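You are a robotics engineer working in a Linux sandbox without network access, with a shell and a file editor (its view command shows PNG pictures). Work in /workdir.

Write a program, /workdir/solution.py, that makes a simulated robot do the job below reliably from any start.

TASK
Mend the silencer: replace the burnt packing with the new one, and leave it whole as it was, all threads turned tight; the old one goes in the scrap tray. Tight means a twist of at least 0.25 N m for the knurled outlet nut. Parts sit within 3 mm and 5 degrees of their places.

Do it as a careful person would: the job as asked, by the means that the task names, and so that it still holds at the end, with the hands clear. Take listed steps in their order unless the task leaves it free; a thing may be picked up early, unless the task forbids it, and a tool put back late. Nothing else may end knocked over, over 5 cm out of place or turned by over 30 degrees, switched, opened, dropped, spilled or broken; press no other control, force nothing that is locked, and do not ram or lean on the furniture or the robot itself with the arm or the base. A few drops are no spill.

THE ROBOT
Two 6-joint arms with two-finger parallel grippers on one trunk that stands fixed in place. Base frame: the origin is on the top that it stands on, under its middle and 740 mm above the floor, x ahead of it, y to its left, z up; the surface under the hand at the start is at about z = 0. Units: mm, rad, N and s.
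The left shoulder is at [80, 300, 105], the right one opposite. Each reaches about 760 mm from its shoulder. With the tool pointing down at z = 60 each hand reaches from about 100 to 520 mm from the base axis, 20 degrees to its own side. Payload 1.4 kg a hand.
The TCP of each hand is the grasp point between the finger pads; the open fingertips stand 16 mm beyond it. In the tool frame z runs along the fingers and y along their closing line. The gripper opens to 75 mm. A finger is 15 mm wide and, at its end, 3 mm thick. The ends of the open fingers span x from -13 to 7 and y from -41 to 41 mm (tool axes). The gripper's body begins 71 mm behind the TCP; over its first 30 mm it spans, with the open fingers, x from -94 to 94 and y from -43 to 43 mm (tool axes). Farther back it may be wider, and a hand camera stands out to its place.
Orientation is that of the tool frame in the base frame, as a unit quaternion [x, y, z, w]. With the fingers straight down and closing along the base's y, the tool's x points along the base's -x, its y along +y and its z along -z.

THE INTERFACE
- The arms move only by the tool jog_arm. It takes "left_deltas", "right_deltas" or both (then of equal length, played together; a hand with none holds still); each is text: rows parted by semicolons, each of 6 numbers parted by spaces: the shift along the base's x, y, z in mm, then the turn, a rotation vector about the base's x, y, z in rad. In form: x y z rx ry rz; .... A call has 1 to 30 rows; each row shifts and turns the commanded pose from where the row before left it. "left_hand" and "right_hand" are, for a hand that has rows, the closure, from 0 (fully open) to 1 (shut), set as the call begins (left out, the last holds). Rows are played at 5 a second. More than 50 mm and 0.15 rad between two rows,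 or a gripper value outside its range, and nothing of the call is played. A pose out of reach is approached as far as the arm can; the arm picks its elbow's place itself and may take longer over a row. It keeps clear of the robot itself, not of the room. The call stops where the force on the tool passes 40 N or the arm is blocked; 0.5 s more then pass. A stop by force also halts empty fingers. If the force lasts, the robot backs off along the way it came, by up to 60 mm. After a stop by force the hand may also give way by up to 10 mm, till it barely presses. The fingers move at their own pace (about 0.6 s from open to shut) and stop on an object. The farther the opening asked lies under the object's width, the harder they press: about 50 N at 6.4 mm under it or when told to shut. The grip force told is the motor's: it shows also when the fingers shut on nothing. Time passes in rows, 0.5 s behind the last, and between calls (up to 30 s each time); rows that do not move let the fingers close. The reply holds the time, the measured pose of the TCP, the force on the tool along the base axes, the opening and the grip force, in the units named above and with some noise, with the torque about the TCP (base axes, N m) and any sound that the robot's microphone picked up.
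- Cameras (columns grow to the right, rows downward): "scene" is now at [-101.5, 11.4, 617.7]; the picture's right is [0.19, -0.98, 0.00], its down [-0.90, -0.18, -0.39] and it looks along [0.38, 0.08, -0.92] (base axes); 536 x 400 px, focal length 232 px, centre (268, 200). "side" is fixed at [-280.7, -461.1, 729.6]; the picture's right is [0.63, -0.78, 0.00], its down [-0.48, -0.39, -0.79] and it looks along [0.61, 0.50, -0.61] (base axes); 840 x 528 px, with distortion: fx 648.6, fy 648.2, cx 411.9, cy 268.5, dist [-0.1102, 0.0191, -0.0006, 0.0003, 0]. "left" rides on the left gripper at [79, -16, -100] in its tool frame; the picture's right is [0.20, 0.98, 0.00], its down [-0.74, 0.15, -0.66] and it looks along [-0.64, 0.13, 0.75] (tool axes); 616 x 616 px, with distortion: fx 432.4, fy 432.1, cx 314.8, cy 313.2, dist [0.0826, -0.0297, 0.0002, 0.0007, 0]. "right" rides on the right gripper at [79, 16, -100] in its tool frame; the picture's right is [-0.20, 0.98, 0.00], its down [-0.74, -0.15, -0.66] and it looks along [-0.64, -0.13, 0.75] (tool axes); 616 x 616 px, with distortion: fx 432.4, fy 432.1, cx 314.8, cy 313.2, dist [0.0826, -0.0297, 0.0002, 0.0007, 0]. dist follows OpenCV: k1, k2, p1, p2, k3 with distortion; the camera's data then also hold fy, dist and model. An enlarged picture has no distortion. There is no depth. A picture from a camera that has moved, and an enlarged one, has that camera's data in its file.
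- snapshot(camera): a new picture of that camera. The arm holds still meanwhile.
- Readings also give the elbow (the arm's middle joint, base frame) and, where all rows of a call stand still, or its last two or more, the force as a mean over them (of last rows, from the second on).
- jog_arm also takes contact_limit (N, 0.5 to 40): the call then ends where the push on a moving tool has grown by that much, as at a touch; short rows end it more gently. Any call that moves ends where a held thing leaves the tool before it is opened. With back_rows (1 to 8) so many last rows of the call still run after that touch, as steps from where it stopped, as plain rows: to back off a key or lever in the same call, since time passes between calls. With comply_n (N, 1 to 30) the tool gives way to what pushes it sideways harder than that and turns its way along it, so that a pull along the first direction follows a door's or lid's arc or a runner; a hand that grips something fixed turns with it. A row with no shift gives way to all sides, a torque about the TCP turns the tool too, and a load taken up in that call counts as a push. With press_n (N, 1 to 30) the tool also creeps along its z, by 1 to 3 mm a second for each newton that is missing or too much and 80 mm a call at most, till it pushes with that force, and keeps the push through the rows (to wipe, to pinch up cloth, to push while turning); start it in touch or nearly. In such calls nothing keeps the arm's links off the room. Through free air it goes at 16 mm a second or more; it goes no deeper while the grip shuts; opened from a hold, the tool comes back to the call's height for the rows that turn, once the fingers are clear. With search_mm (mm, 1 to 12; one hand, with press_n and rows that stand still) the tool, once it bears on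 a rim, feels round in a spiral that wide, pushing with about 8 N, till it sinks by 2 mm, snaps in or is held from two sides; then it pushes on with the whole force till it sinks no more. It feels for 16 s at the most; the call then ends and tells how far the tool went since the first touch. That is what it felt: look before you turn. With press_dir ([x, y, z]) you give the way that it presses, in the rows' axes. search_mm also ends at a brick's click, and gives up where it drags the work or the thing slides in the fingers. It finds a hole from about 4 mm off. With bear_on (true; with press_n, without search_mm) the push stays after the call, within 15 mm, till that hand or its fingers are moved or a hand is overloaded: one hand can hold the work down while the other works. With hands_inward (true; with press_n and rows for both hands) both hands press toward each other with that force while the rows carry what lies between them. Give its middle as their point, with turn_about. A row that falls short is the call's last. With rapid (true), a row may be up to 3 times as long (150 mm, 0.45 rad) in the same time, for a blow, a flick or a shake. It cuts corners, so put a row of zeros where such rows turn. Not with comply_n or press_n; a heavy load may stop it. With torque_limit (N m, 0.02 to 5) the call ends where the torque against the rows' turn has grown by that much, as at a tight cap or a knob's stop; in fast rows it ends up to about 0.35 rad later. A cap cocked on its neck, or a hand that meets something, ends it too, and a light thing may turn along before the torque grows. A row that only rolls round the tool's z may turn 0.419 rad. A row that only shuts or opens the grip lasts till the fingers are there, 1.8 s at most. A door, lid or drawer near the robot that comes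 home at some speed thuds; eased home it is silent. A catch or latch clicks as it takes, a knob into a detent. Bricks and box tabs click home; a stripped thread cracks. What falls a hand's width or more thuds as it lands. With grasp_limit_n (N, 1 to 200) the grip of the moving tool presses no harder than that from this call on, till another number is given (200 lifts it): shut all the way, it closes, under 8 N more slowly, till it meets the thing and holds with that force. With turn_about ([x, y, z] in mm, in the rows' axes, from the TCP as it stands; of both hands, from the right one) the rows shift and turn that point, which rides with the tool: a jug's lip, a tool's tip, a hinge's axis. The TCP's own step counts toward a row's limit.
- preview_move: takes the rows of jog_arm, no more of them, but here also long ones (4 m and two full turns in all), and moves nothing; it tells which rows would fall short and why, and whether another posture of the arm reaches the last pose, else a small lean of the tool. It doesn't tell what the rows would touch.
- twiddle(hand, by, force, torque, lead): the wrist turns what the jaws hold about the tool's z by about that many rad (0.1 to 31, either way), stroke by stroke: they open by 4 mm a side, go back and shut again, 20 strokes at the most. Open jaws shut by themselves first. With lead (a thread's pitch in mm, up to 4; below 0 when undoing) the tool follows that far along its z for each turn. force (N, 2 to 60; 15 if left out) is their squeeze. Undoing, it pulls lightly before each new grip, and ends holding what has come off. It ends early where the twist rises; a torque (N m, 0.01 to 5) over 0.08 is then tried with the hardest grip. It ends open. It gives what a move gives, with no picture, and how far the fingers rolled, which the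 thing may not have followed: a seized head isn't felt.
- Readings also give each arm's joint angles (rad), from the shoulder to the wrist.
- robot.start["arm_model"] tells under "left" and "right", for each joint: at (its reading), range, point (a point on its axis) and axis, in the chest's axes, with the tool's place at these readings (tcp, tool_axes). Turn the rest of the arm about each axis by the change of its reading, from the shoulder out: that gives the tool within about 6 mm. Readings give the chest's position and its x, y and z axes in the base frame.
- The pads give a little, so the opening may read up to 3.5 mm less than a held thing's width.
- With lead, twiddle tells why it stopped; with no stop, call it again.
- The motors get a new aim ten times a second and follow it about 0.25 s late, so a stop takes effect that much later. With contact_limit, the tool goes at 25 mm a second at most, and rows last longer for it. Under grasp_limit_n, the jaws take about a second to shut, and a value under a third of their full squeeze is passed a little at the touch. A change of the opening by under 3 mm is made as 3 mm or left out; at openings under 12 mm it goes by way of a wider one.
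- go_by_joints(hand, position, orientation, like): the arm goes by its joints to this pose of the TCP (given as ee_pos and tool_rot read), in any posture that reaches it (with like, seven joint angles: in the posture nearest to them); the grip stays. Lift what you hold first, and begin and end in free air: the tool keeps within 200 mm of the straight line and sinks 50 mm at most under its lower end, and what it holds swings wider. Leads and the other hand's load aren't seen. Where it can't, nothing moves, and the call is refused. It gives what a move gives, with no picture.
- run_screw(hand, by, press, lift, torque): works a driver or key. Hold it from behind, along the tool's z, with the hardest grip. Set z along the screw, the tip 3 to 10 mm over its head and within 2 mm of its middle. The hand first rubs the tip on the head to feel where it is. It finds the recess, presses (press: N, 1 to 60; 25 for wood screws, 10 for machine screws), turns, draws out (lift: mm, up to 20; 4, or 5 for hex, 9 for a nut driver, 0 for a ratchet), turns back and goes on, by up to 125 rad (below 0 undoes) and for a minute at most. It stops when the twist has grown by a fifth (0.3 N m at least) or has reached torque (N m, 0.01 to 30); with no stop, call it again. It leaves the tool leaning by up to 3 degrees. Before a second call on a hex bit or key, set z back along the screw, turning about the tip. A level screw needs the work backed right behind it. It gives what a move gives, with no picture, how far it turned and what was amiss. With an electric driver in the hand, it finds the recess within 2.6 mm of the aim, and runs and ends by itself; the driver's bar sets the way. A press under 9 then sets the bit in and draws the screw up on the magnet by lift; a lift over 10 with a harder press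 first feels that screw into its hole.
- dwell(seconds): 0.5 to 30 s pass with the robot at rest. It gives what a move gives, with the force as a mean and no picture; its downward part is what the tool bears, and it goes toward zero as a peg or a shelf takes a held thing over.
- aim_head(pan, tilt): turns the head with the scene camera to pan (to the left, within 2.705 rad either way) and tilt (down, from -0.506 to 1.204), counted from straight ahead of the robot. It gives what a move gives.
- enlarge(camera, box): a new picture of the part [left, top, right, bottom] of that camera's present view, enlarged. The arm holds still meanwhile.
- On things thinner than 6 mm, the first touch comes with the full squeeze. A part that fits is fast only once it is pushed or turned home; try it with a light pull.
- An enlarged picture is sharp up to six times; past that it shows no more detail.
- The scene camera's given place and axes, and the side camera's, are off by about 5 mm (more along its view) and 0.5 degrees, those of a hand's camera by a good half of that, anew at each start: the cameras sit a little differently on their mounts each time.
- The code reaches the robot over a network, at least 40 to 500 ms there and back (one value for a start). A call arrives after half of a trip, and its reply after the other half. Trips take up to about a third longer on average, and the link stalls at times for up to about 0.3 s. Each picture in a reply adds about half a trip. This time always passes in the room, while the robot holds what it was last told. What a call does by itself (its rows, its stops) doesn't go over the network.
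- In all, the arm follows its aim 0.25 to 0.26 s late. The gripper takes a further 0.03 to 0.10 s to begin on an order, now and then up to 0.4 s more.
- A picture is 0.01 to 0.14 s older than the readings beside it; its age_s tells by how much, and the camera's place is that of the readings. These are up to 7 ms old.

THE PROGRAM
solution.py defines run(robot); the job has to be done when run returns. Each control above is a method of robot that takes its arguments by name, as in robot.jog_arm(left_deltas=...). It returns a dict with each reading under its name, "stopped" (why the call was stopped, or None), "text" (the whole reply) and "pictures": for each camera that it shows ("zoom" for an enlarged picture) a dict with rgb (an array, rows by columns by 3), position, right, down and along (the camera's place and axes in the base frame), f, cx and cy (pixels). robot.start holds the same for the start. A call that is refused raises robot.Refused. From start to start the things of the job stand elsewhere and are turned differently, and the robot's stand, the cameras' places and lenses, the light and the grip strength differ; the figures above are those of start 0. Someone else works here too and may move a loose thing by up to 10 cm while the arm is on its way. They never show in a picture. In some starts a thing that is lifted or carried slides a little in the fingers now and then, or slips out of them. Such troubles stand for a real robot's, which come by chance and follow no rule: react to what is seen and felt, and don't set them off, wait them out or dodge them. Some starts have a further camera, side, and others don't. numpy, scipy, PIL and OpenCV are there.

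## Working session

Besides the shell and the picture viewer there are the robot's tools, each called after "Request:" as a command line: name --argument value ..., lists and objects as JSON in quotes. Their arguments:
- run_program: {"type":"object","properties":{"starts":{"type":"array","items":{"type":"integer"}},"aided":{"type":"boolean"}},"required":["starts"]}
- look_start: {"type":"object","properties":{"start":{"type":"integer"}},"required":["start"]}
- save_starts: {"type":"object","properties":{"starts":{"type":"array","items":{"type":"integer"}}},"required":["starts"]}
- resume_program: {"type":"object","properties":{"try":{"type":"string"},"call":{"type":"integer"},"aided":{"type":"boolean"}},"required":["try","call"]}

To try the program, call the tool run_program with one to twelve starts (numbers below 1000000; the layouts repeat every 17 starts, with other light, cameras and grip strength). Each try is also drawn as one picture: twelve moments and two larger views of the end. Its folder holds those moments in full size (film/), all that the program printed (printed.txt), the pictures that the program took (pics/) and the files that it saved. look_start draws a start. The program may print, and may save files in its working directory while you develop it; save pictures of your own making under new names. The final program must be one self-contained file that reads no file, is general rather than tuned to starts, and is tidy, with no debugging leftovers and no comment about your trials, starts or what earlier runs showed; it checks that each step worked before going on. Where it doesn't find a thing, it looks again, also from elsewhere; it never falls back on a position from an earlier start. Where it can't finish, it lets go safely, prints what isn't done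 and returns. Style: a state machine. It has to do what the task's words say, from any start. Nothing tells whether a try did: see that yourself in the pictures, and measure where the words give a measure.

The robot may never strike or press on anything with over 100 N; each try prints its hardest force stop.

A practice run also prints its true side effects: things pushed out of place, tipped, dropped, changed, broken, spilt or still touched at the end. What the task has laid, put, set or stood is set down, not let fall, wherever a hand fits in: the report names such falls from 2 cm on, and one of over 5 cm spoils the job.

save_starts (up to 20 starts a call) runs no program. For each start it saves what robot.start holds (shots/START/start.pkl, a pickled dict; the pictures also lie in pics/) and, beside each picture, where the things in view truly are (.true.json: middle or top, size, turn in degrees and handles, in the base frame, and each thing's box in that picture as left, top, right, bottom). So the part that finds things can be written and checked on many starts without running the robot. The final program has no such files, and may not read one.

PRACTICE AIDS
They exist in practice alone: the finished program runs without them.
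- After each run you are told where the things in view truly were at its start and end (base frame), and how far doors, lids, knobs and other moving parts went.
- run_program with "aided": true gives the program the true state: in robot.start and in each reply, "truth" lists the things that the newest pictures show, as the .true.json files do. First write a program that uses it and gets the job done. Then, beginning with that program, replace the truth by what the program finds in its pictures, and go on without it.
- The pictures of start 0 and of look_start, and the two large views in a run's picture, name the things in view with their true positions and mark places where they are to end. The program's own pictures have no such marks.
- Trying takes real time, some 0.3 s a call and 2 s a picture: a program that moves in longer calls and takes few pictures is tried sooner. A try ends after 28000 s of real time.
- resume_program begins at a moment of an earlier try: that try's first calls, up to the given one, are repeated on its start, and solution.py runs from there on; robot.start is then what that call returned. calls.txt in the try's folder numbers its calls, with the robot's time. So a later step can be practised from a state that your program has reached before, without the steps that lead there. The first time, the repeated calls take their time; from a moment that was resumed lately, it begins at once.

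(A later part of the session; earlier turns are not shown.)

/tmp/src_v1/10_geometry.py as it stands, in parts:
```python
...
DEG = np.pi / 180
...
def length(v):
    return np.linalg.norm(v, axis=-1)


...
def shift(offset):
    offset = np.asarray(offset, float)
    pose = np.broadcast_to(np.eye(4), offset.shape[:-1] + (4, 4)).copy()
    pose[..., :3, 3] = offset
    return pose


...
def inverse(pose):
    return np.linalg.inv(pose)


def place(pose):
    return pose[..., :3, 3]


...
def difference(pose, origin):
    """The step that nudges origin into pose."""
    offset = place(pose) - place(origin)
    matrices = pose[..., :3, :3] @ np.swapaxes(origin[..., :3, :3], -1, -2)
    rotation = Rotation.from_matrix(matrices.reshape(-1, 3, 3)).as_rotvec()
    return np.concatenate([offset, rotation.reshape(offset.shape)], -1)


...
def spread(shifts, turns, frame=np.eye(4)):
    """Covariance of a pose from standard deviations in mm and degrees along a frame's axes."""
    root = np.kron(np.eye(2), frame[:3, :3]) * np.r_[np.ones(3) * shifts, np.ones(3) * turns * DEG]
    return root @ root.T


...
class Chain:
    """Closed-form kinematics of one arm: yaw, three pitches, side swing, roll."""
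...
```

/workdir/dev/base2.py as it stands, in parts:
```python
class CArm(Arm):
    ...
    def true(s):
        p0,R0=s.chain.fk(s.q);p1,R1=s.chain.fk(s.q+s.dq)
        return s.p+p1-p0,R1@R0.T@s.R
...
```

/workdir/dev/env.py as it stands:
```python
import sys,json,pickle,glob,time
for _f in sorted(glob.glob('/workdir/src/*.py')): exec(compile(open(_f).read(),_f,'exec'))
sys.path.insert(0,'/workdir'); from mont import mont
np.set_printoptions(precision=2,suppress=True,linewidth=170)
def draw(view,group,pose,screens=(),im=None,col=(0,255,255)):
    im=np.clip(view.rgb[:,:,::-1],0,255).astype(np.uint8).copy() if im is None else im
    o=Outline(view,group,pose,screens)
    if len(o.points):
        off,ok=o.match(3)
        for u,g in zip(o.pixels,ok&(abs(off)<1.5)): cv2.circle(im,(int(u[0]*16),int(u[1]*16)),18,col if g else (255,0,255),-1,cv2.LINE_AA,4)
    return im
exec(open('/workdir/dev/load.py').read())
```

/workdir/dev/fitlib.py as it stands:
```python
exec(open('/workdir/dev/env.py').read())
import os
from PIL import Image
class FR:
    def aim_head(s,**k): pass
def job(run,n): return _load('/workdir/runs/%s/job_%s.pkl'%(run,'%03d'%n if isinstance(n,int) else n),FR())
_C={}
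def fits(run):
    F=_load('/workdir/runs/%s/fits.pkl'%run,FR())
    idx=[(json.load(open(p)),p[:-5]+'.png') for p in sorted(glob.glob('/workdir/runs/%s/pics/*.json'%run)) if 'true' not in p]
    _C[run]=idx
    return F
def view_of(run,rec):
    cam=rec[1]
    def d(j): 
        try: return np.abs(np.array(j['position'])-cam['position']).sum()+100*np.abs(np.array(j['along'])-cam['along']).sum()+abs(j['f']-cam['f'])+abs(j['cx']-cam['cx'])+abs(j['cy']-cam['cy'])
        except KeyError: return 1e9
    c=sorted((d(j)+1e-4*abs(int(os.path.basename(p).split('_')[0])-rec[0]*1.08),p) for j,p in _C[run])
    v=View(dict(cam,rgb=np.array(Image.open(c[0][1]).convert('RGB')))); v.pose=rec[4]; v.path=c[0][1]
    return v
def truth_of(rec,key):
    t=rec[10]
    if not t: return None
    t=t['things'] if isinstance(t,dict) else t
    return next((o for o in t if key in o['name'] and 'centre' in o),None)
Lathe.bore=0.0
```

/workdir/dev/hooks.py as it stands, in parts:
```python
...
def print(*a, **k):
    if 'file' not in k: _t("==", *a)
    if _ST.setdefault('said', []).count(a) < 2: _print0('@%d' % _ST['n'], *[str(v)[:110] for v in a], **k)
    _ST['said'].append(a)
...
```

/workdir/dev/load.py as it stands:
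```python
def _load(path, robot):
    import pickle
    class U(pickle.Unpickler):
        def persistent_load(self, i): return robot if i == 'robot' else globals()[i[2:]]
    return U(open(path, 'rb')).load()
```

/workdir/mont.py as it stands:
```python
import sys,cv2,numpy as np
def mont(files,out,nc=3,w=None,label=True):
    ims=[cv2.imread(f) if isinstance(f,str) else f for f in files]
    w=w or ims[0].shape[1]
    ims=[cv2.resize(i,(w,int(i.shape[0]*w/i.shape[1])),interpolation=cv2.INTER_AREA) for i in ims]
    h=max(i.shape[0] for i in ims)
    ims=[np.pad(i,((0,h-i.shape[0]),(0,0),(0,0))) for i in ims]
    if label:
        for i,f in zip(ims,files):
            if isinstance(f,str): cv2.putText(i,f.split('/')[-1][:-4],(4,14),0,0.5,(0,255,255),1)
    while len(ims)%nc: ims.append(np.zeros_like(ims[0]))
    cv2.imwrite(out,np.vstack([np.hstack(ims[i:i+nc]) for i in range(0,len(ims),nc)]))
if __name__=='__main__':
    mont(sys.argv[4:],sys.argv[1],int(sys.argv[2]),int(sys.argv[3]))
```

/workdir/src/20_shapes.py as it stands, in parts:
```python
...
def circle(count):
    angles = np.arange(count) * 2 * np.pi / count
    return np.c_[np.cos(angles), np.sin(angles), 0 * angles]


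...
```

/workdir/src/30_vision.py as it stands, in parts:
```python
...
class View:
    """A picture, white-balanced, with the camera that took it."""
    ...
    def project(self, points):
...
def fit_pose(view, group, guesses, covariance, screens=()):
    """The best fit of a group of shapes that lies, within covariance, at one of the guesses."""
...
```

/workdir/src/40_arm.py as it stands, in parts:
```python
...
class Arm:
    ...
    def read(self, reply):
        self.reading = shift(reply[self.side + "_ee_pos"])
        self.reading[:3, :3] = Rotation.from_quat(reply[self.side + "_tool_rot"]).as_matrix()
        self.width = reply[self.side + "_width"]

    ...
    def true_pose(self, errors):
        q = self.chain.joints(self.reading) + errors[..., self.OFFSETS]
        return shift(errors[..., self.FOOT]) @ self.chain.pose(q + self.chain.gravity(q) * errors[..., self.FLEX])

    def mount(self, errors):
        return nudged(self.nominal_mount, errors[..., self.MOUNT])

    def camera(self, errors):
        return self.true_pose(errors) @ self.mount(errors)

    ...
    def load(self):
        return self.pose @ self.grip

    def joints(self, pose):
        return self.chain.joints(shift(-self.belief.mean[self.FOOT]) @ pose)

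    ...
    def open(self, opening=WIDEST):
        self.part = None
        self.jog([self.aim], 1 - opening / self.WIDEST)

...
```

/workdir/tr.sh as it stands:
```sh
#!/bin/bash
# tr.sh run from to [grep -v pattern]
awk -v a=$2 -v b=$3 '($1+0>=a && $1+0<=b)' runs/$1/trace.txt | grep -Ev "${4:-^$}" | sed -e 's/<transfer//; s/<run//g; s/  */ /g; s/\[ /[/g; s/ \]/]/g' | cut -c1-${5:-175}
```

```bash
cd /workdir; grep "fit Fix" runs/023_start8/trace.txt | head -7 | cut -c1-150; ./tr.sh 023_start8 120 128 "share" 200;  ./tr.sh 023_start8 280 294 "share" 420
```

```text
  5   7.9    fit Fix find_fixture<update<survey s0.92 n328 at [293.5  45.  -14.1] tilt 0.7 d  
  5   7.9    fit Fix find_fixture<update<survey s0.92 n329 at [293.4  45.1 -13.9] tilt 0.7 d [  5.8   0.8 -13.9  -0.6   0.2   0.1] 
 10  20.6    fit Fix look<calibrate<run s0.88 n253 at [289.2  44.9   2.2] tilt 1.7 d [ 1.6  0.5  2.2 -1.3  1.1  2.1] 
 12  23.6    fit Fix look<calibrate<run s0.88 n245 at [286.2  41.5  -0.6] tilt 0.4 d [-1.5 -2.9 -0.6 -0.4 -0.2  0.1] 
 15  35.5    fit Fix look<calibrate<run s0.57 n204 at [310.4  82.2  33.5] tilt 7.7 d [22.7 37.8 33.5  4.  -6.6  0.9] 
 17  38.2    fit Fix look<calibrate<run s0.54 n249 at [289.2  49.3  -1.9] tilt 1.4 d [ 1.6  4.9 -1.9  1.2 -0.7 -1.1] 
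 21  51.3    fit Fix look<sight<reach_for s0.87 n165 at [286.1  44.1  -1.6] tilt 0.3 d [-1.6 -0.3 -1.6  0.3  0.1  0.1] 
120 267.0 r open<reach_for<pick_up n1 d [0. 0. 0.] c0.00 p [179.3 -485.5 231.] lag [-0.5 0.3 -1.1 0.1 0.1 -0.1] F [-0.2 0.1 -0.1] Tz 0.02 w 75.0 
121 272.6 r travel<reach_for<pick_up n25 d [77.6 524.4 -72.1] p [258.5 -10.3 140.7] lag [-2. 0.3 0.9 0.3 -0.1 0.5] F [-0.5 -0.7 -1.8] Tz -0.02 w 75.0 
122 272.6 fit Fix look<sight<reach_for s0.19 n221 at [286. 46.1 1.] tilt 0.4 d [-1.7 1.7 1. 0.4 0.2 -0.2] 
122 272.6 fit can sight<reach_for<pick_up s0.85 n120 at [283.2 52.2 62.3] tilt 1.2 d [-4.4 7.8 3.3 0.7 -1. -0.6] can[290, 50, 59]/0 cap[290, 50, 106]/0
123 274.1 r reach<reach_for<pick_up n2 d [-6.7 13.3 -0.9] p [252.4 2.8 141.6] lag [-1.2 0.6 -2.1 0.1 0.1 -0.2] F [1.1 1.1 1.6] Tz 0.04 w 75.0 
124 274.1 fit Fix look<sight<reach_for s0.57 n162 at [283.2 53.5 3.1] tilt 0.7 d [-4.4 9.1 3.1 0.7 0. -0.8] 
124 274.1 fit can sight<reach_for<pick_up s0.21 n112 at [283.7 51.1 58.8] tilt 1.5 d [0.5 -1.1 -3.5 0.6 0.3 0.1] can[290, 50, 59]/0 cap[290, 50, 106]/0
124 274.1 == Setback: the can is not where it was.
124 274.1 == recover can table 
125 275.7 r open<recover n1 d [0. 0. 0.] c0.00 p [256.9 -4.7 138.2] lag [-1.4 0.4 -1.7 0.1 0.1 -0.1] F [0.4 -0.5 -0.2] Tz 0.03 w 75.0 
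126 277.7 r back_off<recover n7 d [-25. -46.7 46.9] p [231.9 -47.6 182.4] lag [-1.1 -0.7 2.7 0.1 -0. 0.4] F [-1.4 0.2 -1.7] Tz -0.05 w 75.0 
126 277.7 == survey can table 
127 283.3 r travel<rest<survey n24 d [-48.1 -500.8 27.5] p [178.7 -484.8 228.5] lag [-1.4 -0. -0.3 0.3 0. -0.5] F [-0.5 1.1 -3.4] Tz 0.09 w 75.0 
280 480.9 r reach<steer<pass_gate n1 d [-0.4 1.1 -2.4] p [289.2 46.8 115.4] lag [1.5 4.1 6.7 1.3 -0.8 0.4] F [-0.6 0.4 0.8] Tz -0.07 w 57.1 
281 480.9 fit can measure_grip<look<steer s0.91 n170 at [288.4 44.6 97.2] tilt 0.1 d [0. 0. -0. -0. 0. -0.] 
281 480.9 fit Fix look<steer<pass_gate s1.00 n19 at [287.7 44.2 -0.9] tilt 0.1 d [-0. -0.2 -0.9 -0.1 0.1 -0.2] 
282 483.7 r sink<pass_gate<put n8 d [0.3 0.4 -12.] p [288. 46.9 104.6] lag [2.8 4. 5.5 1.2 -0.8 0.1] F [0.3 0.8 -1.3] Tz 0.00 w 57.1 
283 483.7 fit can measure_grip<look<sink s0.91 n170 at [287.7 44.5 86.1] tilt 0.2 d [0. 0. -0. -0. -0.1 -0.] 
283 483.7 fit Fix look<sink<pass_gate s0.95 n22 at [287.2 44.2 -1.1] tilt 0.2 d [-0.5 -0.1 -1.1 -0.1 0.1 -0.1] 
284 485.3 r reach<steer<pass_gate n2 d [0.3 0.2 -8.3] p [288.6 45.9 97.] lag [2.3 5. 4.8 1. -0.6 0.3] F [-0.1 1.2 0.8] Tz 0.01 w 57.1 
285 485.3 fit can measure_grip<look<steer s0.91 n170 at [287.7 43.9 78.8] tilt 0.3 d [0. -0. 0. -0. -0. -0.] 
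285 485.3 fit Fix look<steer<pass_gate s0.96 n25 at [287.3 44.2 -1.] tilt 0.1 d [-0.4 -0.2 -1. -0.1 0.1 -0.1] 
286 486.8 r reach<steer<pass_gate n1 d [0.1 0.7 -4.] p [288.4 46.4 91.5] lag [2.4 4.8 6.7 1.3 -0.8 0.2] F [-0.2 0. -0.6] Tz -0.05 w 57.1 
287 486.8 fit can measure_grip<look<steer s0.92 n170 at [287.7 44.3 73.4] tilt 0.3 d [-0. 0. -0. 0. 0. -0.] 
287 486.8 fit Fix look<steer<pass_gate s0.96 n27 at [287.2 44.3 -1.1] tilt 0.1 d [-0.4 -0. -1.1 -0.1 0.1 -0.1] 
288 488.4 r reach<steer<pass_gate n1 d [-0.1 0. -1.2] p [288.1 46.6 91.6] lag [2.7 4.6 5.4 1.6 -0.7 0.2] F [0.1 0.5 -0.9] Tz 0.00 w 57.1 
289 488.4 fit can measure_grip<look<steer s0.89 n170 at [286.9 44.8 72.8] tilt 0.3 d [-0. 0. 0. 0. 0. -0.] 
289 488.4 fit Fix look<steer<pass_gate s0.93 n27 at [286.3 44.4 -1.3] tilt 0.2 d [-1.3 0.1 -1.3 -0.1 0.2 -0.] 
290 491.2 r sink<pass_gate<put n8 d [0.3 0.4 -12.2] p [287.7 46.3 78.9] lag [3.1 4.9 5.9 1.3 -0.7 0.2] F [0. 0.3 -0.5] Tz 0.00 w 57.1 
291 491.2 fit can measure_grip<look<sink s0.85 n170 at [287.3 43.9 60.5] tilt 0.2 d [0. -0.1 -0. -0.1 0. -0.] 
291 491.2 fit Fix look<sink<pass_gate s0.77 n57 at [286.9 43.8 -0.7] tilt 0.1 d [-0.8 -0.6 -0.7 -0.1 0.1 -0.2] 
292 493.7 r sink<set_down<put n4 d [-0.5 -0.2 -5.7] p [287.7 46.5 77.7] lag [0. 0. 0. 0. 0. 0.] F [-1.4 0.3 -2.2] Tz -0.06 w 57.1 !! ['stops so far: 1', 'stopped in row 4 (right hand): the arm was blocked; the commanded pose is now the measured one']
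292 493.7 == Setback: the right arm stopped: stopped in row 4 (right hand): the arm was blocked; the commanded pose is now the measured one.
292 493.7 == recover can fixture 
293 494.5 r recover n1 d [0. 0. 0.] p [287.3 46.8 77.5] lag [0.4 -0.3 0.2 0.1 0.1 -0.1] F [0.3 0.4 0.3] Tz -0.02 w 57.1 !! ['stops so far: 1']
293 494.5 == deliver can fixture 
294 499.8 r reach<clear_core<put n23 d [-2.6 -4.6 126.2] p [286. 42.9 197.2] lag [1.4 3.1 7.9 1.4 -0.6 -0.1] F [-1.3 -1.2 -3.2] Tz 0.00 w 57.1 !! ['stops so far: 1']
```

```bash
cd /workdir && grep "==" runs/023_start8/trace.txt | awk '$1>290' | grep -v "choose\|survey" | cut -c1-90 | head -50;  ./tr.sh 023_start8 545 562 "share|fit Fix" 230; cat > /tmp/a.py <<'E'
exec(open('/workdir/dev/fitlib.py').read())
for run in ('023_start8','022_start4','022_start10','022_start11'):
    f=sorted(glob.glob('runs/%s/job_[0-9]*'%run))[-1]; J=_load(f,FR())
    for a in J.scene.arms: m=a.belief.mean; print(run,a.side,m[:6]/DEG,m[6:12]/DEG,m[12:15],m[15:18])
E
python3 /tmp/a.py
```

```text
292 493.7 == Setback: the right arm stopped: stopped in row 4 (right hand): the arm was bl
292 493.7 == recover can fixture 
293 494.5 == deliver can fixture 
331 534.2 == Setback: the right arm stopped: stopped in row 5 (right hand): the arm was bl
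331 534.2 == recover can fixture 
332 535.0 == deliver can fixture 
350 559.2 == pick_up can fixture 
354 567.4 == Setback: the can is not where it was.
354 567.4 == recover can fixture 
363 575.3 == pick_up can fixture 
379 600.6 == deliver can fixture 
415 636.7 == Setback: the right arm stopped: stopped in row 4 (right hand): the arm was bl
415 636.7 == recover can fixture 
416 637.5 == deliver can fixture 
453 679.0 == Setback: the right arm stopped: stopped in row 5 (right hand): the arm was bl
453 679.0 == recover can fixture 
454 679.8 == deliver can fixture 
472 703.9 == pick_up can fixture 
487 725.9 == deliver can fixture 
522 761.8 == Setback: the right arm stopped: stopped in row 4 (right hand): the arm was bl
522 761.8 == recover can fixture 
523 762.6 == deliver can fixture 
558 800.9 == Setback: the right arm stopped: stopped in row 8 (right hand): the arm was bl
558 800.9 == recover can fixture 
559 801.7 == deliver can fixture 
560 807.5 == Setback: the right arm stopped: stopped in row 23 (right hand): the arm was b
560 807.5 == recover can table 
561 808.4 == deliver can table 
579 830.1 == pick_up can fixture 
594 850.5 == deliver can fixture 
642 899.5 == pick_up nut fixture 
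656 914.3 == deliver nut fixture 
674 937.4 == tighten_nut nut fixture 
752 1151.3 == The silencer is mended.
545 788.0 fit can measure_grip<look<steer s0.81 n167 at [287.7 44.4 103.4] tilt 0.3 d [0. -0.1 0.1 0.4 -0.2 -0.] can[288, 51, 103]/1 cap[289, 52, 150]/1
546 789.3 r reach<steer<pass_gate n1 d [0. 0.2 -3.6] p [287.5 45.6 105.2] lag [2.1 4.5 10.2 2.3 -0.5 -0.] F [-0.5 0.9 -0.9] Tz 0.05 w 56.6 !! ['stops so far: 5']
547 789.3 fit can measure_grip<look<steer s0.81 n166 at [287.2 44. 98.5] tilt 0.2 d [0. 0. -0. -0.2 -0. 0.] 
548 790.5 r reach<steer<pass_gate n1 d [0.6 0.4 -1.4] p [288.2 46.2 104.1] lag [1.9 4.3 9.9 2.4 -0.4 -0.] F [-0.9 -0.6 -0.4] Tz -0.03 w 56.6 !! ['stops so far: 5']
549 790.5 fit can measure_grip<look<steer s0.80 n166 at [288. 44.9 97.3] tilt 0.2 d [-0. -0. 0. 0.1 -0.1 -0.] can[289, 51, 97]/1 cap[289, 52, 144]/1
550 793.1 r sink<pass_gate<put n8 d [0.2 0.4 -12.3] p [288.8 46.3 95.8] lag [1.5 4.5 5.9 2. -0.2 0.1] F [0.8 -0.4 0.4] Tz -0.02 w 56.6 !! ['stops so far: 5']
551 793.1 fit can measure_grip<look<sink s0.81 n166 at [288.3 45. 88.9] tilt 0.5 d [0. -0. 0. 0.1 0. 0.] 
552 794.8 r reach<steer<pass_gate n3 d [-0.4 -0.1 -11.4] p [287.6 44.6 82.1] lag [1.9 5.5 8.7 2. -0.4 -0.2] F [1.1 1.4 -1.2] Tz 0.03 w 56.6 !! ['stops so far: 5']
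553 794.8 fit can measure_grip<look<steer s0.80 n166 at [287.4 43.2 75.2] tilt 0.2 d [0. -0. -0. -0.1 -0. 0.] can[288, 50, 74]/1 cap[289, 50, 121]/1
554 796.1 r reach<steer<pass_gate n1 d [0.2 1.1 -0.1] p [288.4 44.6 80.6] lag [1.2 6.4 10.2 2.4 -0.6 -0.1] F [-1.6 -4.1 -3.4] Tz -0.04 w 56.6 !! ['stops so far: 5']
555 796.1 fit can measure_grip<look<steer s0.83 n167 at [287.8 42.8 73.6] tilt 0.4 d [-0. -0. 0. 0.1 0. -0.] can[288, 50, 73]/1 cap[290, 50, 120]/1
556 797.5 r reach<steer<pass_gate n1 d [-0.3 1.4 -1.5] p [287.7 46.1 78.7] lag [1.7 6.2 10.6 2.7 -0.7 -0.1] F [-1. -4.4 -2.1] Tz 0.08 w 56.6 !! ['stops so far: 5']
557 797.5 fit can measure_grip<look<steer s0.80 n167 at [287.8 44.3 72.2] tilt 0.3 d [0. -0. -0. -0. 0. 0.] 
558 800.9 r sink<pass_gate<put n8 d [0.1 0.3 -12.2] p [287.7 45.5 66.8] lag [0. 0. 0. 0. 0. 0.] F [-0.8 -0.3 0.6] Tz -0.02 w 56.6 !! ['stops so far: 6', 'stopped in row 8 (right hand): the arm was blocked; the commanded pose is no
558 800.9 == Setback: the right arm stopped: stopped in row 8 (right hand): the arm was blocked; the commanded pose is now the measured one.
558 800.9 == recover can fixture 
559 801.7 r recover n1 d [0. 0. 0.] p [287.7 45.6 66.8] lag [0. -0.1 0. 0. 0. 0.] F [-0.6 -0.1 -0.1] Tz 0.01 w 56.6 !! ['stops so far: 6']
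559 801.7 == deliver can fixture 
560 807.5 r reach<clear_core<put n23 d [-1.7 -3.8 126.4] p [283.6 36.7 171.2] lag [0. 0. 0. 0. 0. 0.] F [0.8 -0.8 -0.8] Tz 0.01 w 56.6 !! ['stops so far: 7', 'stopped in row 23 (right hand): the arm was blocked; the commanded pose
560 807.5 == Setback: the right arm stopped: stopped in row 23 (right hand): the arm was blocked; the commanded pose is now the measured one.
560 807.5 == recover can table 
561 808.4 r recover n1 d [0. 0. 0.] p [283.7 36.7 171.2] lag [0. 0. -0.1 -0. 0.1 0.] F [0.1 -0.2 -1.2] Tz 0.02 w 56.6 !! ['stops so far: 7']
561 808.4 == deliver can table 
562 809.9 r reach<clear_core<put n4 d [-0.3 -0.7 20.8] p [283.4 36.2 189.3] lag [0.1 0.3 2.9 0.3 -0.1 -0.1] F [-0.4 -0.3 -2.7] Tz -0.02 w 56.6 !! ['stops so far: 7']
023_start8 left [-0.07  0.13 -0.96  1.51 -1.03  2.82] [0.   0.03 0.15 0.29 0.03 0.3 ] [ 1.78 -9.   -0.13] [-2.66  0.23  5.18]
023_start8 right [ 0.45 -1.1   0.82  8.68 -1.74 -1.19] [-0.    0.14  0.14  0.37  0.77  0.3 ] [ 38.23 -10.19  -3.7 ] [ 2.93 -0.08 -4.07]
022_start4 left [ 0.89  1.17 -0.68  2.93  0.65  0.67] [-0.    0.    0.04  0.19  0.43  0.3 ] [2.65 0.26 0.2 ] [ 0.1  -0.54  0.22]
022_start4 right [ 0.5  -1.21 -0.03  1.29  2.55  1.62] [-0.    0.07  0.08  0.45  0.28  0.3 ] [ 2.21  1.2  -2.44] [ 1.61 -0.12 -1.45]
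022_start10 left [-0.23  0.27 -0.77 -1.58 -1.57 -0.25] [-0.    0.03  0.08  0.48  0.32  0.3 ] [-0.16 -1.33  0.67] [-0.31 -0.25  2.75]
022_start10 right [-0.62 -0.37 -0.02  0.57 -1.34 -2.41] [0.   0.03 0.03 0.45 0.67 0.3 ] [ 8.82 -0.45 -0.98] [-4.35 -1.42  2.26]
022_start11 left [ 1.03 -0.02 -0.05  1.43 -0.21  0.36] [0.   0.05 0.09 0.54 0.27 0.3 ] [ 5.14 -6.17 -0.21] [ 2.47  1.8  -2.18]
022_start11 right [-0.61 -0.31  0.14 -1.76 -1.19 -2.47] [-0.    0.05  0.05 -0.01  0.48  0.3 ] [-8.9  -3.5   1.24] [ 2.32 -1.2  -0.91]
```

```bash
cd /workdir && cat > /tmp/a.py <<'E'
exec(open('/workdir/dev/fitlib.py').read())
from scipy.optimize import least_squares
run=sys.argv[1]; side=sys.argv[2]
F=fits(run); J=_load(sorted(glob.glob('runs/%s/job_[0-9]*'%run))[-1],FR()); a=[x for x in J.scene.arms if x.side==side][0]
obs=[];last=None
for r in F:
    if r[2]=='Fix' and 'look' in r[3] and r[9].count>100 and r[9].score>0.5:
        v=view_of(run,r)
        if side not in v.path: continue
        rd=v.told@inverse(a.nominal_mount); q=a.chain.joints(rd)
        if last is not None and length(q-last)<0.12: continue
        last=q; p=r[9].pose
        for _ in range(3): f=fit_pose(v,r[5],[p],spread(5,2),r[8]); p=f.pose
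        if f.score<0.7: continue
        cam=J.scene.fixture@inverse(p)@v.pose; tool=cam@inverse(a.mount(a.belief.mean))
        obs.append((rd,cam,f.covariance,p,v.pose)); d=difference(tool,rd)
        if len(obs)<15: print(r[0],round(f.score,2),q.round(1),d[:3].round(0),(d[3:]/DEG).round(1),'tool',(rd[:3,:3].T@d[:3]).round(0),(rd[:3,:3].T@d[3:]/DEG).round(1))
flex=np.array([0,0.1,0.1,0.3,0.3,0.3])*DEG; m0=np.r_[np.zeros(6),flex,0,0,0,a.belief.mean[15:]]; sd=np.r_[[3*DEG]*6,flex+1e-6,8,8,1.5,[.3]*3,[.1*DEG]*3]
def res(x):
    e=m0+x*sd; out=[x]
    for rd,cam,C,p,vp in obs:
        a.reading=rd; pred=vp@inverse(a.camera(e))@J.scene.fixture
        out.append(np.linalg.solve(np.linalg.cholesky(C+spread(.4,.15)),difference(p,pred)))
    return np.concatenate(out)
s=least_squares(res,np.zeros(21)); m=m0+s.x*sd; print(len(obs),'rms',np.sqrt((s.fun[21:]**2).mean()),m[:6]/DEG,m[6:12]/DEG,m[12:15])
E
python3 /tmp/a.py 023_start8 right; python3 /tmp/a.py 023_start8 left | tail -4
```

```text
15 0.83 [ 0.7 -0.3  1.6  1.4 -0.3 -0.6] [  1. -35. -15.] [-3.8  8.5  2.3] tool [38. -8. -3.] [-7.9  5.3  1.7]
17 0.87 [ 0.9  0.1  1.2  1.5 -0.2 -0.7] [  5. -39. -16.] [-6.1  7.8  2.3] tool [42. -3. -1.] [-8.4  5.7  0.4]
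124 0.9 [ 1.1 -0.3  1.9  0.5  0.   0. ] [ 16. -40. -39.] [-9.   5.3  2.9] tool [ 47. -34.  -1.] [-2.5 10.4 -1.6]
137 0.88 [ 1.1 -0.1  1.6  0.9  0.2  0.2] [ 15. -45. -32.] [-9.5  5.2  2.9] tool [ 39. -42.   4.] [-0.1 10.7 -3.3]
141 0.91 [1.1 0.1 1.6 0.7 0.2 0.2] [ 14. -44. -33.] [-9.6  5.3  3.1] tool [ 39. -41.   5.] [-0.3 10.8 -3.6]
572 0.93 [-0.1 -0.7  2.2  0.9 -0.8 -0.9] [  3.  -2. -26.] [1.3 8.7 2.3] tool [22.  1. 14.] [-6.9  3.1  5.1]
636 0.81 [ 0.9  0.   1.5  0.9 -0.4 -0.5] [  8. -41. -27.] [-6.6  6.9  2.6] tool [48. -7. -8.] [-7.   6.5  2.3]
7 rms 1.3805392404224683 [-0.13 -1.3   0.95  8.59 -2.64 -1.81] [0.   0.1  0.2  0.43 1.46 0.3 ] [38.25 -8.87 -3.34]
688 0.82 [-0.9  0.2  1.2  1.6  0.2  1.2] [ 2. -4. -2.] [ 2.  -0.1 -2.2] tool [-2.  3.  2.] [1.2 1.8 2. ]
742 0.81 [-0.8  0.2  1.3  1.5  0.1  0.4] [ 1. -3. -2.] [ 2.5 -0.2 -3. ] tool [-2.  1.  3.] [-0.2  2.4  3. ]
747 0.74 [-0.8  0.2  1.3  1.6 -0.1 -1.4] [-2. -1. -2.] [ 2.8  0.8 -2.5] tool [3. 0. 1.] [-2.4 -0.7  3. ]
14 rms 0.8990877072513953 [-0.25 -0.25 -0.52  1.69 -1.09  2.66] [0.   0.06 0.1  0.33 0.26 0.3 ] [ 3.24 -9.48 -0.72]
```

```bash
cd /workdir && cat > /tmp/c.py <<'E'
exec(open('/workdir/dev/fitlib.py').read())
for s in (0,4,8,10):
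    st=pickle.load(open('shots/%d/start.pkl'%s,'rb'))
    for side in ('left','right'):
        m=st['arm_model'][side]; c=Chain(m,np.array(st['chest position']))
        rd=shift(st[side+'_ee_pos']); rd[:3,:3]=Rotation.from_quat(st[side+'_tool_rot']).as_matrix()
        print(s,side,c.foot,c.links,c.reach,place(rd),np.array(m['tcp'])+st['chest position'],(c.joints(rd)/DEG).round(1),(np.array(m['at'])/DEG).round(1))
E
python3 /tmp/c.py; python3 mont.py view/a.png 2 800 shots/8/pics/000_scene.png shots/10/pics/000_scene.png
```

```text
0 left [ 60.1 299.8   0. ] [264.03 252.19  74.03] [ 44.06   0.   166.26] [397.9 296.3 113. ] [398.1 296.2 113.2] [-0.4 25.6 62.2 93.2  0.3 -0.3] [ 0.4 25.6  0.  76.  79.4 89.6  0.3]
0 right [  60.1 -300.2    0. ] [264.04 252.2   73.91] [ 43.91   0.   166.33] [ 398.2 -296.7  119.8] [ 398.2 -296.9  120. ] [ 0.4 26.3 59.8 95.5 -0.2  0.4] [ 0.4 26.4  0.  73.5 81.8 89.8  0.4]
4 left [ 60.1 300.    0. ] [264.02 252.23  74.02] [ 44.    -0.   166.29] [398.2 296.5 114. ] [398.4 296.5 113.8] [-0.4 25.7 61.9 93.4  0.2 -0.3] [ 0.4 25.7  0.  75.7 79.6 89.7  0.3]
4 right [  60.1 -300.     0. ] [264.04 252.23  74.  ] [ 43.97  -0.   166.36] [ 398.4 -297.   120.4] [ 398.3 -297.   120.2] [ 0.3 26.4 59.5 95.7 -0.2  0.3] [ 0.3 26.4  0.  73.3 81.9 89.7  0.4]
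8 left [ 59.9 300.    0. ] [264.04 252.31  73.95] [ 43.98  -0.   166.34] [397.6 296.8 105.8] [397.3 296.9 105.9] [-0.4 25.6 63.9 91.6  0.2 -0.4] [ 0.4 25.5  0.  77.8 77.8 89.8  0.4]
8 right [  59.9 -300.     0. ] [264.02 252.16  74.03] [ 43.98   0.   166.31] [ 417.  -296.   130.6] [ 416.9 -296.   130.6] [ 0.5 24.1 59.6 91.  -0.3  0.4] [ 0.5 24.   0.  73.4 77.2 89.7  0.4]
10 left [ 60.1 299.8   0. ] [264.06 252.18  74.05] [ 43.95  -0.   166.23] [396.4 297.1 113.1] [396.6 296.9 113. ] [-0.4 25.8 62.  93.8  0.1 -0.3] [ 0.4 25.8  0.  75.8 79.9 89.9  0.3]
10 right [  60.1 -300.2    0. ] [264.04 252.21  73.92] [ 43.98   0.   166.34] [ 398.  -296.6  120. ] [ 398.  -296.9  119.9] [ 0.4 26.5 59.4 95.9 -0.2  0.4] [ 0.4 26.5  0.  73.3 82.  89.8  0.4]
```

```bash
cd /workdir && python3 mont.py view/a.png 2 800 runs/023_start8/pics/002_scene.png $(ls runs/023_start8/pics/*scene.png | sed -n 3p) 2>&1 | tail -1; ls runs/023_start8/pics/*scene.png | head -4
```

```text
AttributeError: 'NoneType' object has no attribute 'shape'
runs/023_start8/pics/000_scene.png
runs/023_start8/pics/005_scene.png
runs/023_start8/pics/009_scene.png
runs/023_start8/pics/140_scene.png
```

```bash
cd /workdir && cat > /tmp/c.py <<'E'
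exec(open('/workdir/dev/fitlib.py').read())
from PIL import Image
J=job('023_start8',sorted(int(f[-7:-4]) for f in glob.glob('runs/023_start8/job_[0-9]*'))[-1])
cam=json.load(open('runs/023_start8/pics/005_scene.json')); v=View(dict(cam,rgb=np.array(Image.open('runs/023_start8/pics/005_scene.png').convert('RGB')))); v.pose=J.scene.head.camera(J.scene.head.belief.mean)
im=cv2.resize(cv2.imread('runs/023_start8/pics/005_scene.png'),None,fx=3,fy=3,interpolation=cv2.INTER_CUBIC)
for a in J.scene.arms:
    for off,col in (([-2,-6,0],(0,255,0)),(a.belief.mean[12:15],(0,0,255))):
        P=a.chain.foot+off+np.array([[x,y,5] for x in(-38,38) for y in (-102,102)])
        for u in v.project(P): cv2.circle(im,tuple((u*3+1).astype(int)),4,col,-1)
cv2.imwrite('view/a.png',im[400:1000])
E
python3 /tmp/c.py
```

```text
(no output)
```

View /workdir/view/a.png

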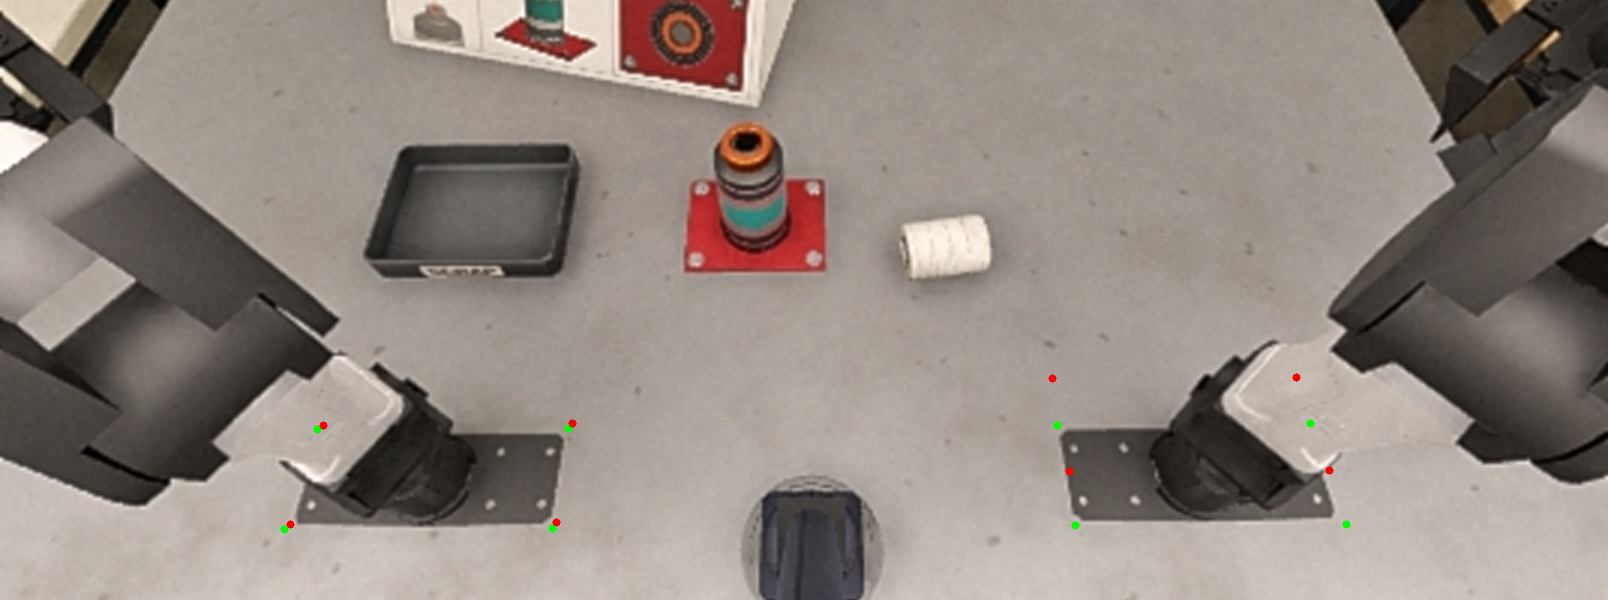

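```bash
cd /workdir && head -c 600 runs/023_start8/calls.txt; cat > /tmp/a.py <<'E'
exec(open('/workdir/dev/fitlib.py').read())
from scipy.optimize import least_squares
from multiprocessing import Pool
cv2.setNumThreads(1)
def one(arg):
  run,side=arg
  F=fits(run); J=_load(sorted(glob.glob('runs/%s/job_[0-9]*'%run))[-1],FR()); a=[x for x in J.scene.arms if x.side==side][0]
  s=int(run.split('start')[1]); st=pickle.load(open('shots/%d/start.pkl'%s,'rb'))
  tr=json.load(open(glob.glob('shots/%d/pics/*scene.true.json'%s)[0])); tr=tr['things'] if isinstance(tr,dict) else tr
  tc=np.array([o for o in tr if 'silencer can' in o['name']][0]['centre'])*[1,1,0]; fx=J.scene.fixture.copy(); fx[:3,3]=tc
  obs=[];qs=[]
  for r in F:
    if r[2]=='Fix' and 'look' in r[3] and r[9].count>70 and r[9].score>0.5:
        rd=shift(r[1]['position']); rd[:3,:3]=Rotation.from_matrix(np.array([r[1]['right'],r[1]['down'],r[1]['along']]).T).as_matrix(); rd=rd@inverse(a.nominal_mount); q=a.chain.joints(rd)
        if any(length(q-l)<0.12 for l in qs): continue
        v=view_of(run,r)
        if side not in v.path: continue
        qs.append(q); p=r[9].pose
        for _ in range(2): f=fit_pose(v,r[5],[p],spread(5,2),r[8]); p=f.pose
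        if f.score>0.7: obs.append((rd,f.covariance,p,v.pose))
  if len(obs)<3: return ''
  flex=np.array([0,0.1,0.1,0.3,0.3,0.3])*DEG; m0=np.r_[np.zeros(6),flex,0,0,0,a.belief.mean[15:]]; sd=np.r_[[3*DEG]*6,flex+1e-6,25,25,10,[.3]*3,[.1*DEG]*3]
  def res(x):
    e=m0+x*sd; out=[x]
    for rd,C,p,vp in obs:
        a.reading=rd; pred=vp@inverse(a.camera(e))@fx
        out.append(np.linalg.solve(np.linalg.cholesky(C+spread(.4,.15)),difference(p,pred)))
    return np.concatenate(out)
  S=least_squares(res,np.zeros(21)); m=m0+S.x*sd; C=np.linalg.inv(S.jac.T@S.jac); 
  rd=shift(st[side+'_ee_pos']); rd[:3,:3]=Rotation.from_quat(st[side+'_tool_rot']).as_matrix(); a.reading=rd
  return '%s %s n%d rms %.1f'%(run,side[0],len(obs),np.sqrt((S.fun[21:]**2).mean()))+' off %s foot %s +-%s home %s'%((m[:6]/DEG).round(1),m[12:15].round(0),(np.sqrt(np.diag(C))*sd)[12:15].round(0),difference(a.true_pose(m),rd)[:3].round(0))
with Pool(2) as P:
  for l in P.map(one,[(r,s) for r in ('023_start8','021_start0','022_start1','022_start3','022_start4','022_start10','022_start11') for s in('left','right')]):
    if l: print(l)
E
OMP_NUM_THREADS=1 python3 /tmp/a.py
```

```text
1 1.4 s aim_head
2 4.6 s jog_arm
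3 7.9 s jog_arm
4 8.0 s snapshot
5 8.7 s enlarge
6 11.3 s enlarge
7 12.7 s enlarge
8 14.3 s snapshot
9 20.6 s jog_arm
10 20.9 s snapshot
11 23.6 s jog_arm
12 23.7 s snapshot
13 29.4 s jog_arm
14 35.5 s jog_arm
15 35.6 s snapshot
16 38.2 s jog_arm
17 38.3 s snapshot
18 45.2 s jog_arm
19 46.3 s jog_arm
20 51.3 s jog_arm
21 51.4 s snapshot
22 52.7 s jog_arm
23 52.8 s snapshot
24 54.3 s jog_arm
25 54.4 s snapshot
26 55.7 s jog_arm
27 59.1 s jog_arm
28 60.6 s jog_arm
29 66.8 s jog_arm
30 68.0 s jog_arm
31 68.9 s jog_arm
32 70.1 s jog_arm
33 70.2 s snapshot
34 76.8 s023_start8 l n15 rms 1.1 off [ 0.4  0.6 -2.1  1.7 -0.9  3.2] foot [ 2. -4. -0.] +-[1. 1. 1.] home [-3.  3. -0.]
023_start8 r n9 rms 1.4 off [ 0.1 -1.2 -2.3 10.9 -2.6 -1.6] foot [ 42.  -4. -15.] +-[1. 1. 2.] home [-2.  2. -3.]
021_start0 l n3 rms 0.7 off [ 0.9  0.  -0.1  1.3  2.5 -0.9] foot [5. 4. 1.] +-[2. 3. 3.] home [-2.  1. -1.]
021_start0 r n4 rms 1.0 off [-0.3 -0.3  0.8  0.6  0.5 -0.4] foot [4. 4. 2.] +-[2. 2. 2.] home [-2.  0. -1.]
022_start1 r n9 rms 0.7 off [ 0.6 -0.4 -0.8  0.9  1.7  2.6] foot [ 3. -1. -2.] +-[1. 1. 1.] home [1. 0. 2.]
022_start3 r n9 rms 0.9 off [-0.9 -0.6 -0.8 -1.1 -1.2 -0.3] foot [-8.  1. -1.] +-[1. 1. 1.] home [-3. -1. -1.]
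022_start4 l n4 rms 0.3 off [-0.1 -0.7  0.7  2.3 -0.   0. ] foot [13. -2.  2.] +-[4. 4. 4.] home [-2. -2. -1.]
022_start4 r n10 rms 0.8 off [ 0.3 -1.3 -0.7  1.8  2.4  1.5] foot [ 5.  3. -5.] +-[1. 1. 2.] home [-3. -1.  0.]
022_start10 l n6 rms 0.8 off [ 0.2  0.6 -1.1 -1.7 -1.4 -0. ] foot [-11.  -2.   2.] +-[2. 3. 2.] home [-2.  3. -2.]
022_start10 r n10 rms 1.3 off [-0.2 -0.9  2.1 -0.  -1.1 -2.3] foot [ 3. -0.  2.] +-[1. 1. 1.] home [-2. -0.  0.]
022_start11 l n5 rms 0.8 off [ 0.7  0.3 -0.3  1.5 -0.2  0.2] foot [ 4. -1.  0.] +-[2. 3. 2.] home [-3.  4. -3.]
022_start11 r n5 rms 0.9 off [-0.5 -0.5 -0.3 -1.4 -1.2 -2.3] foot [-11.   0.  -1.] +-[1. 1. 2.] home [-6. -2. -3.]
```

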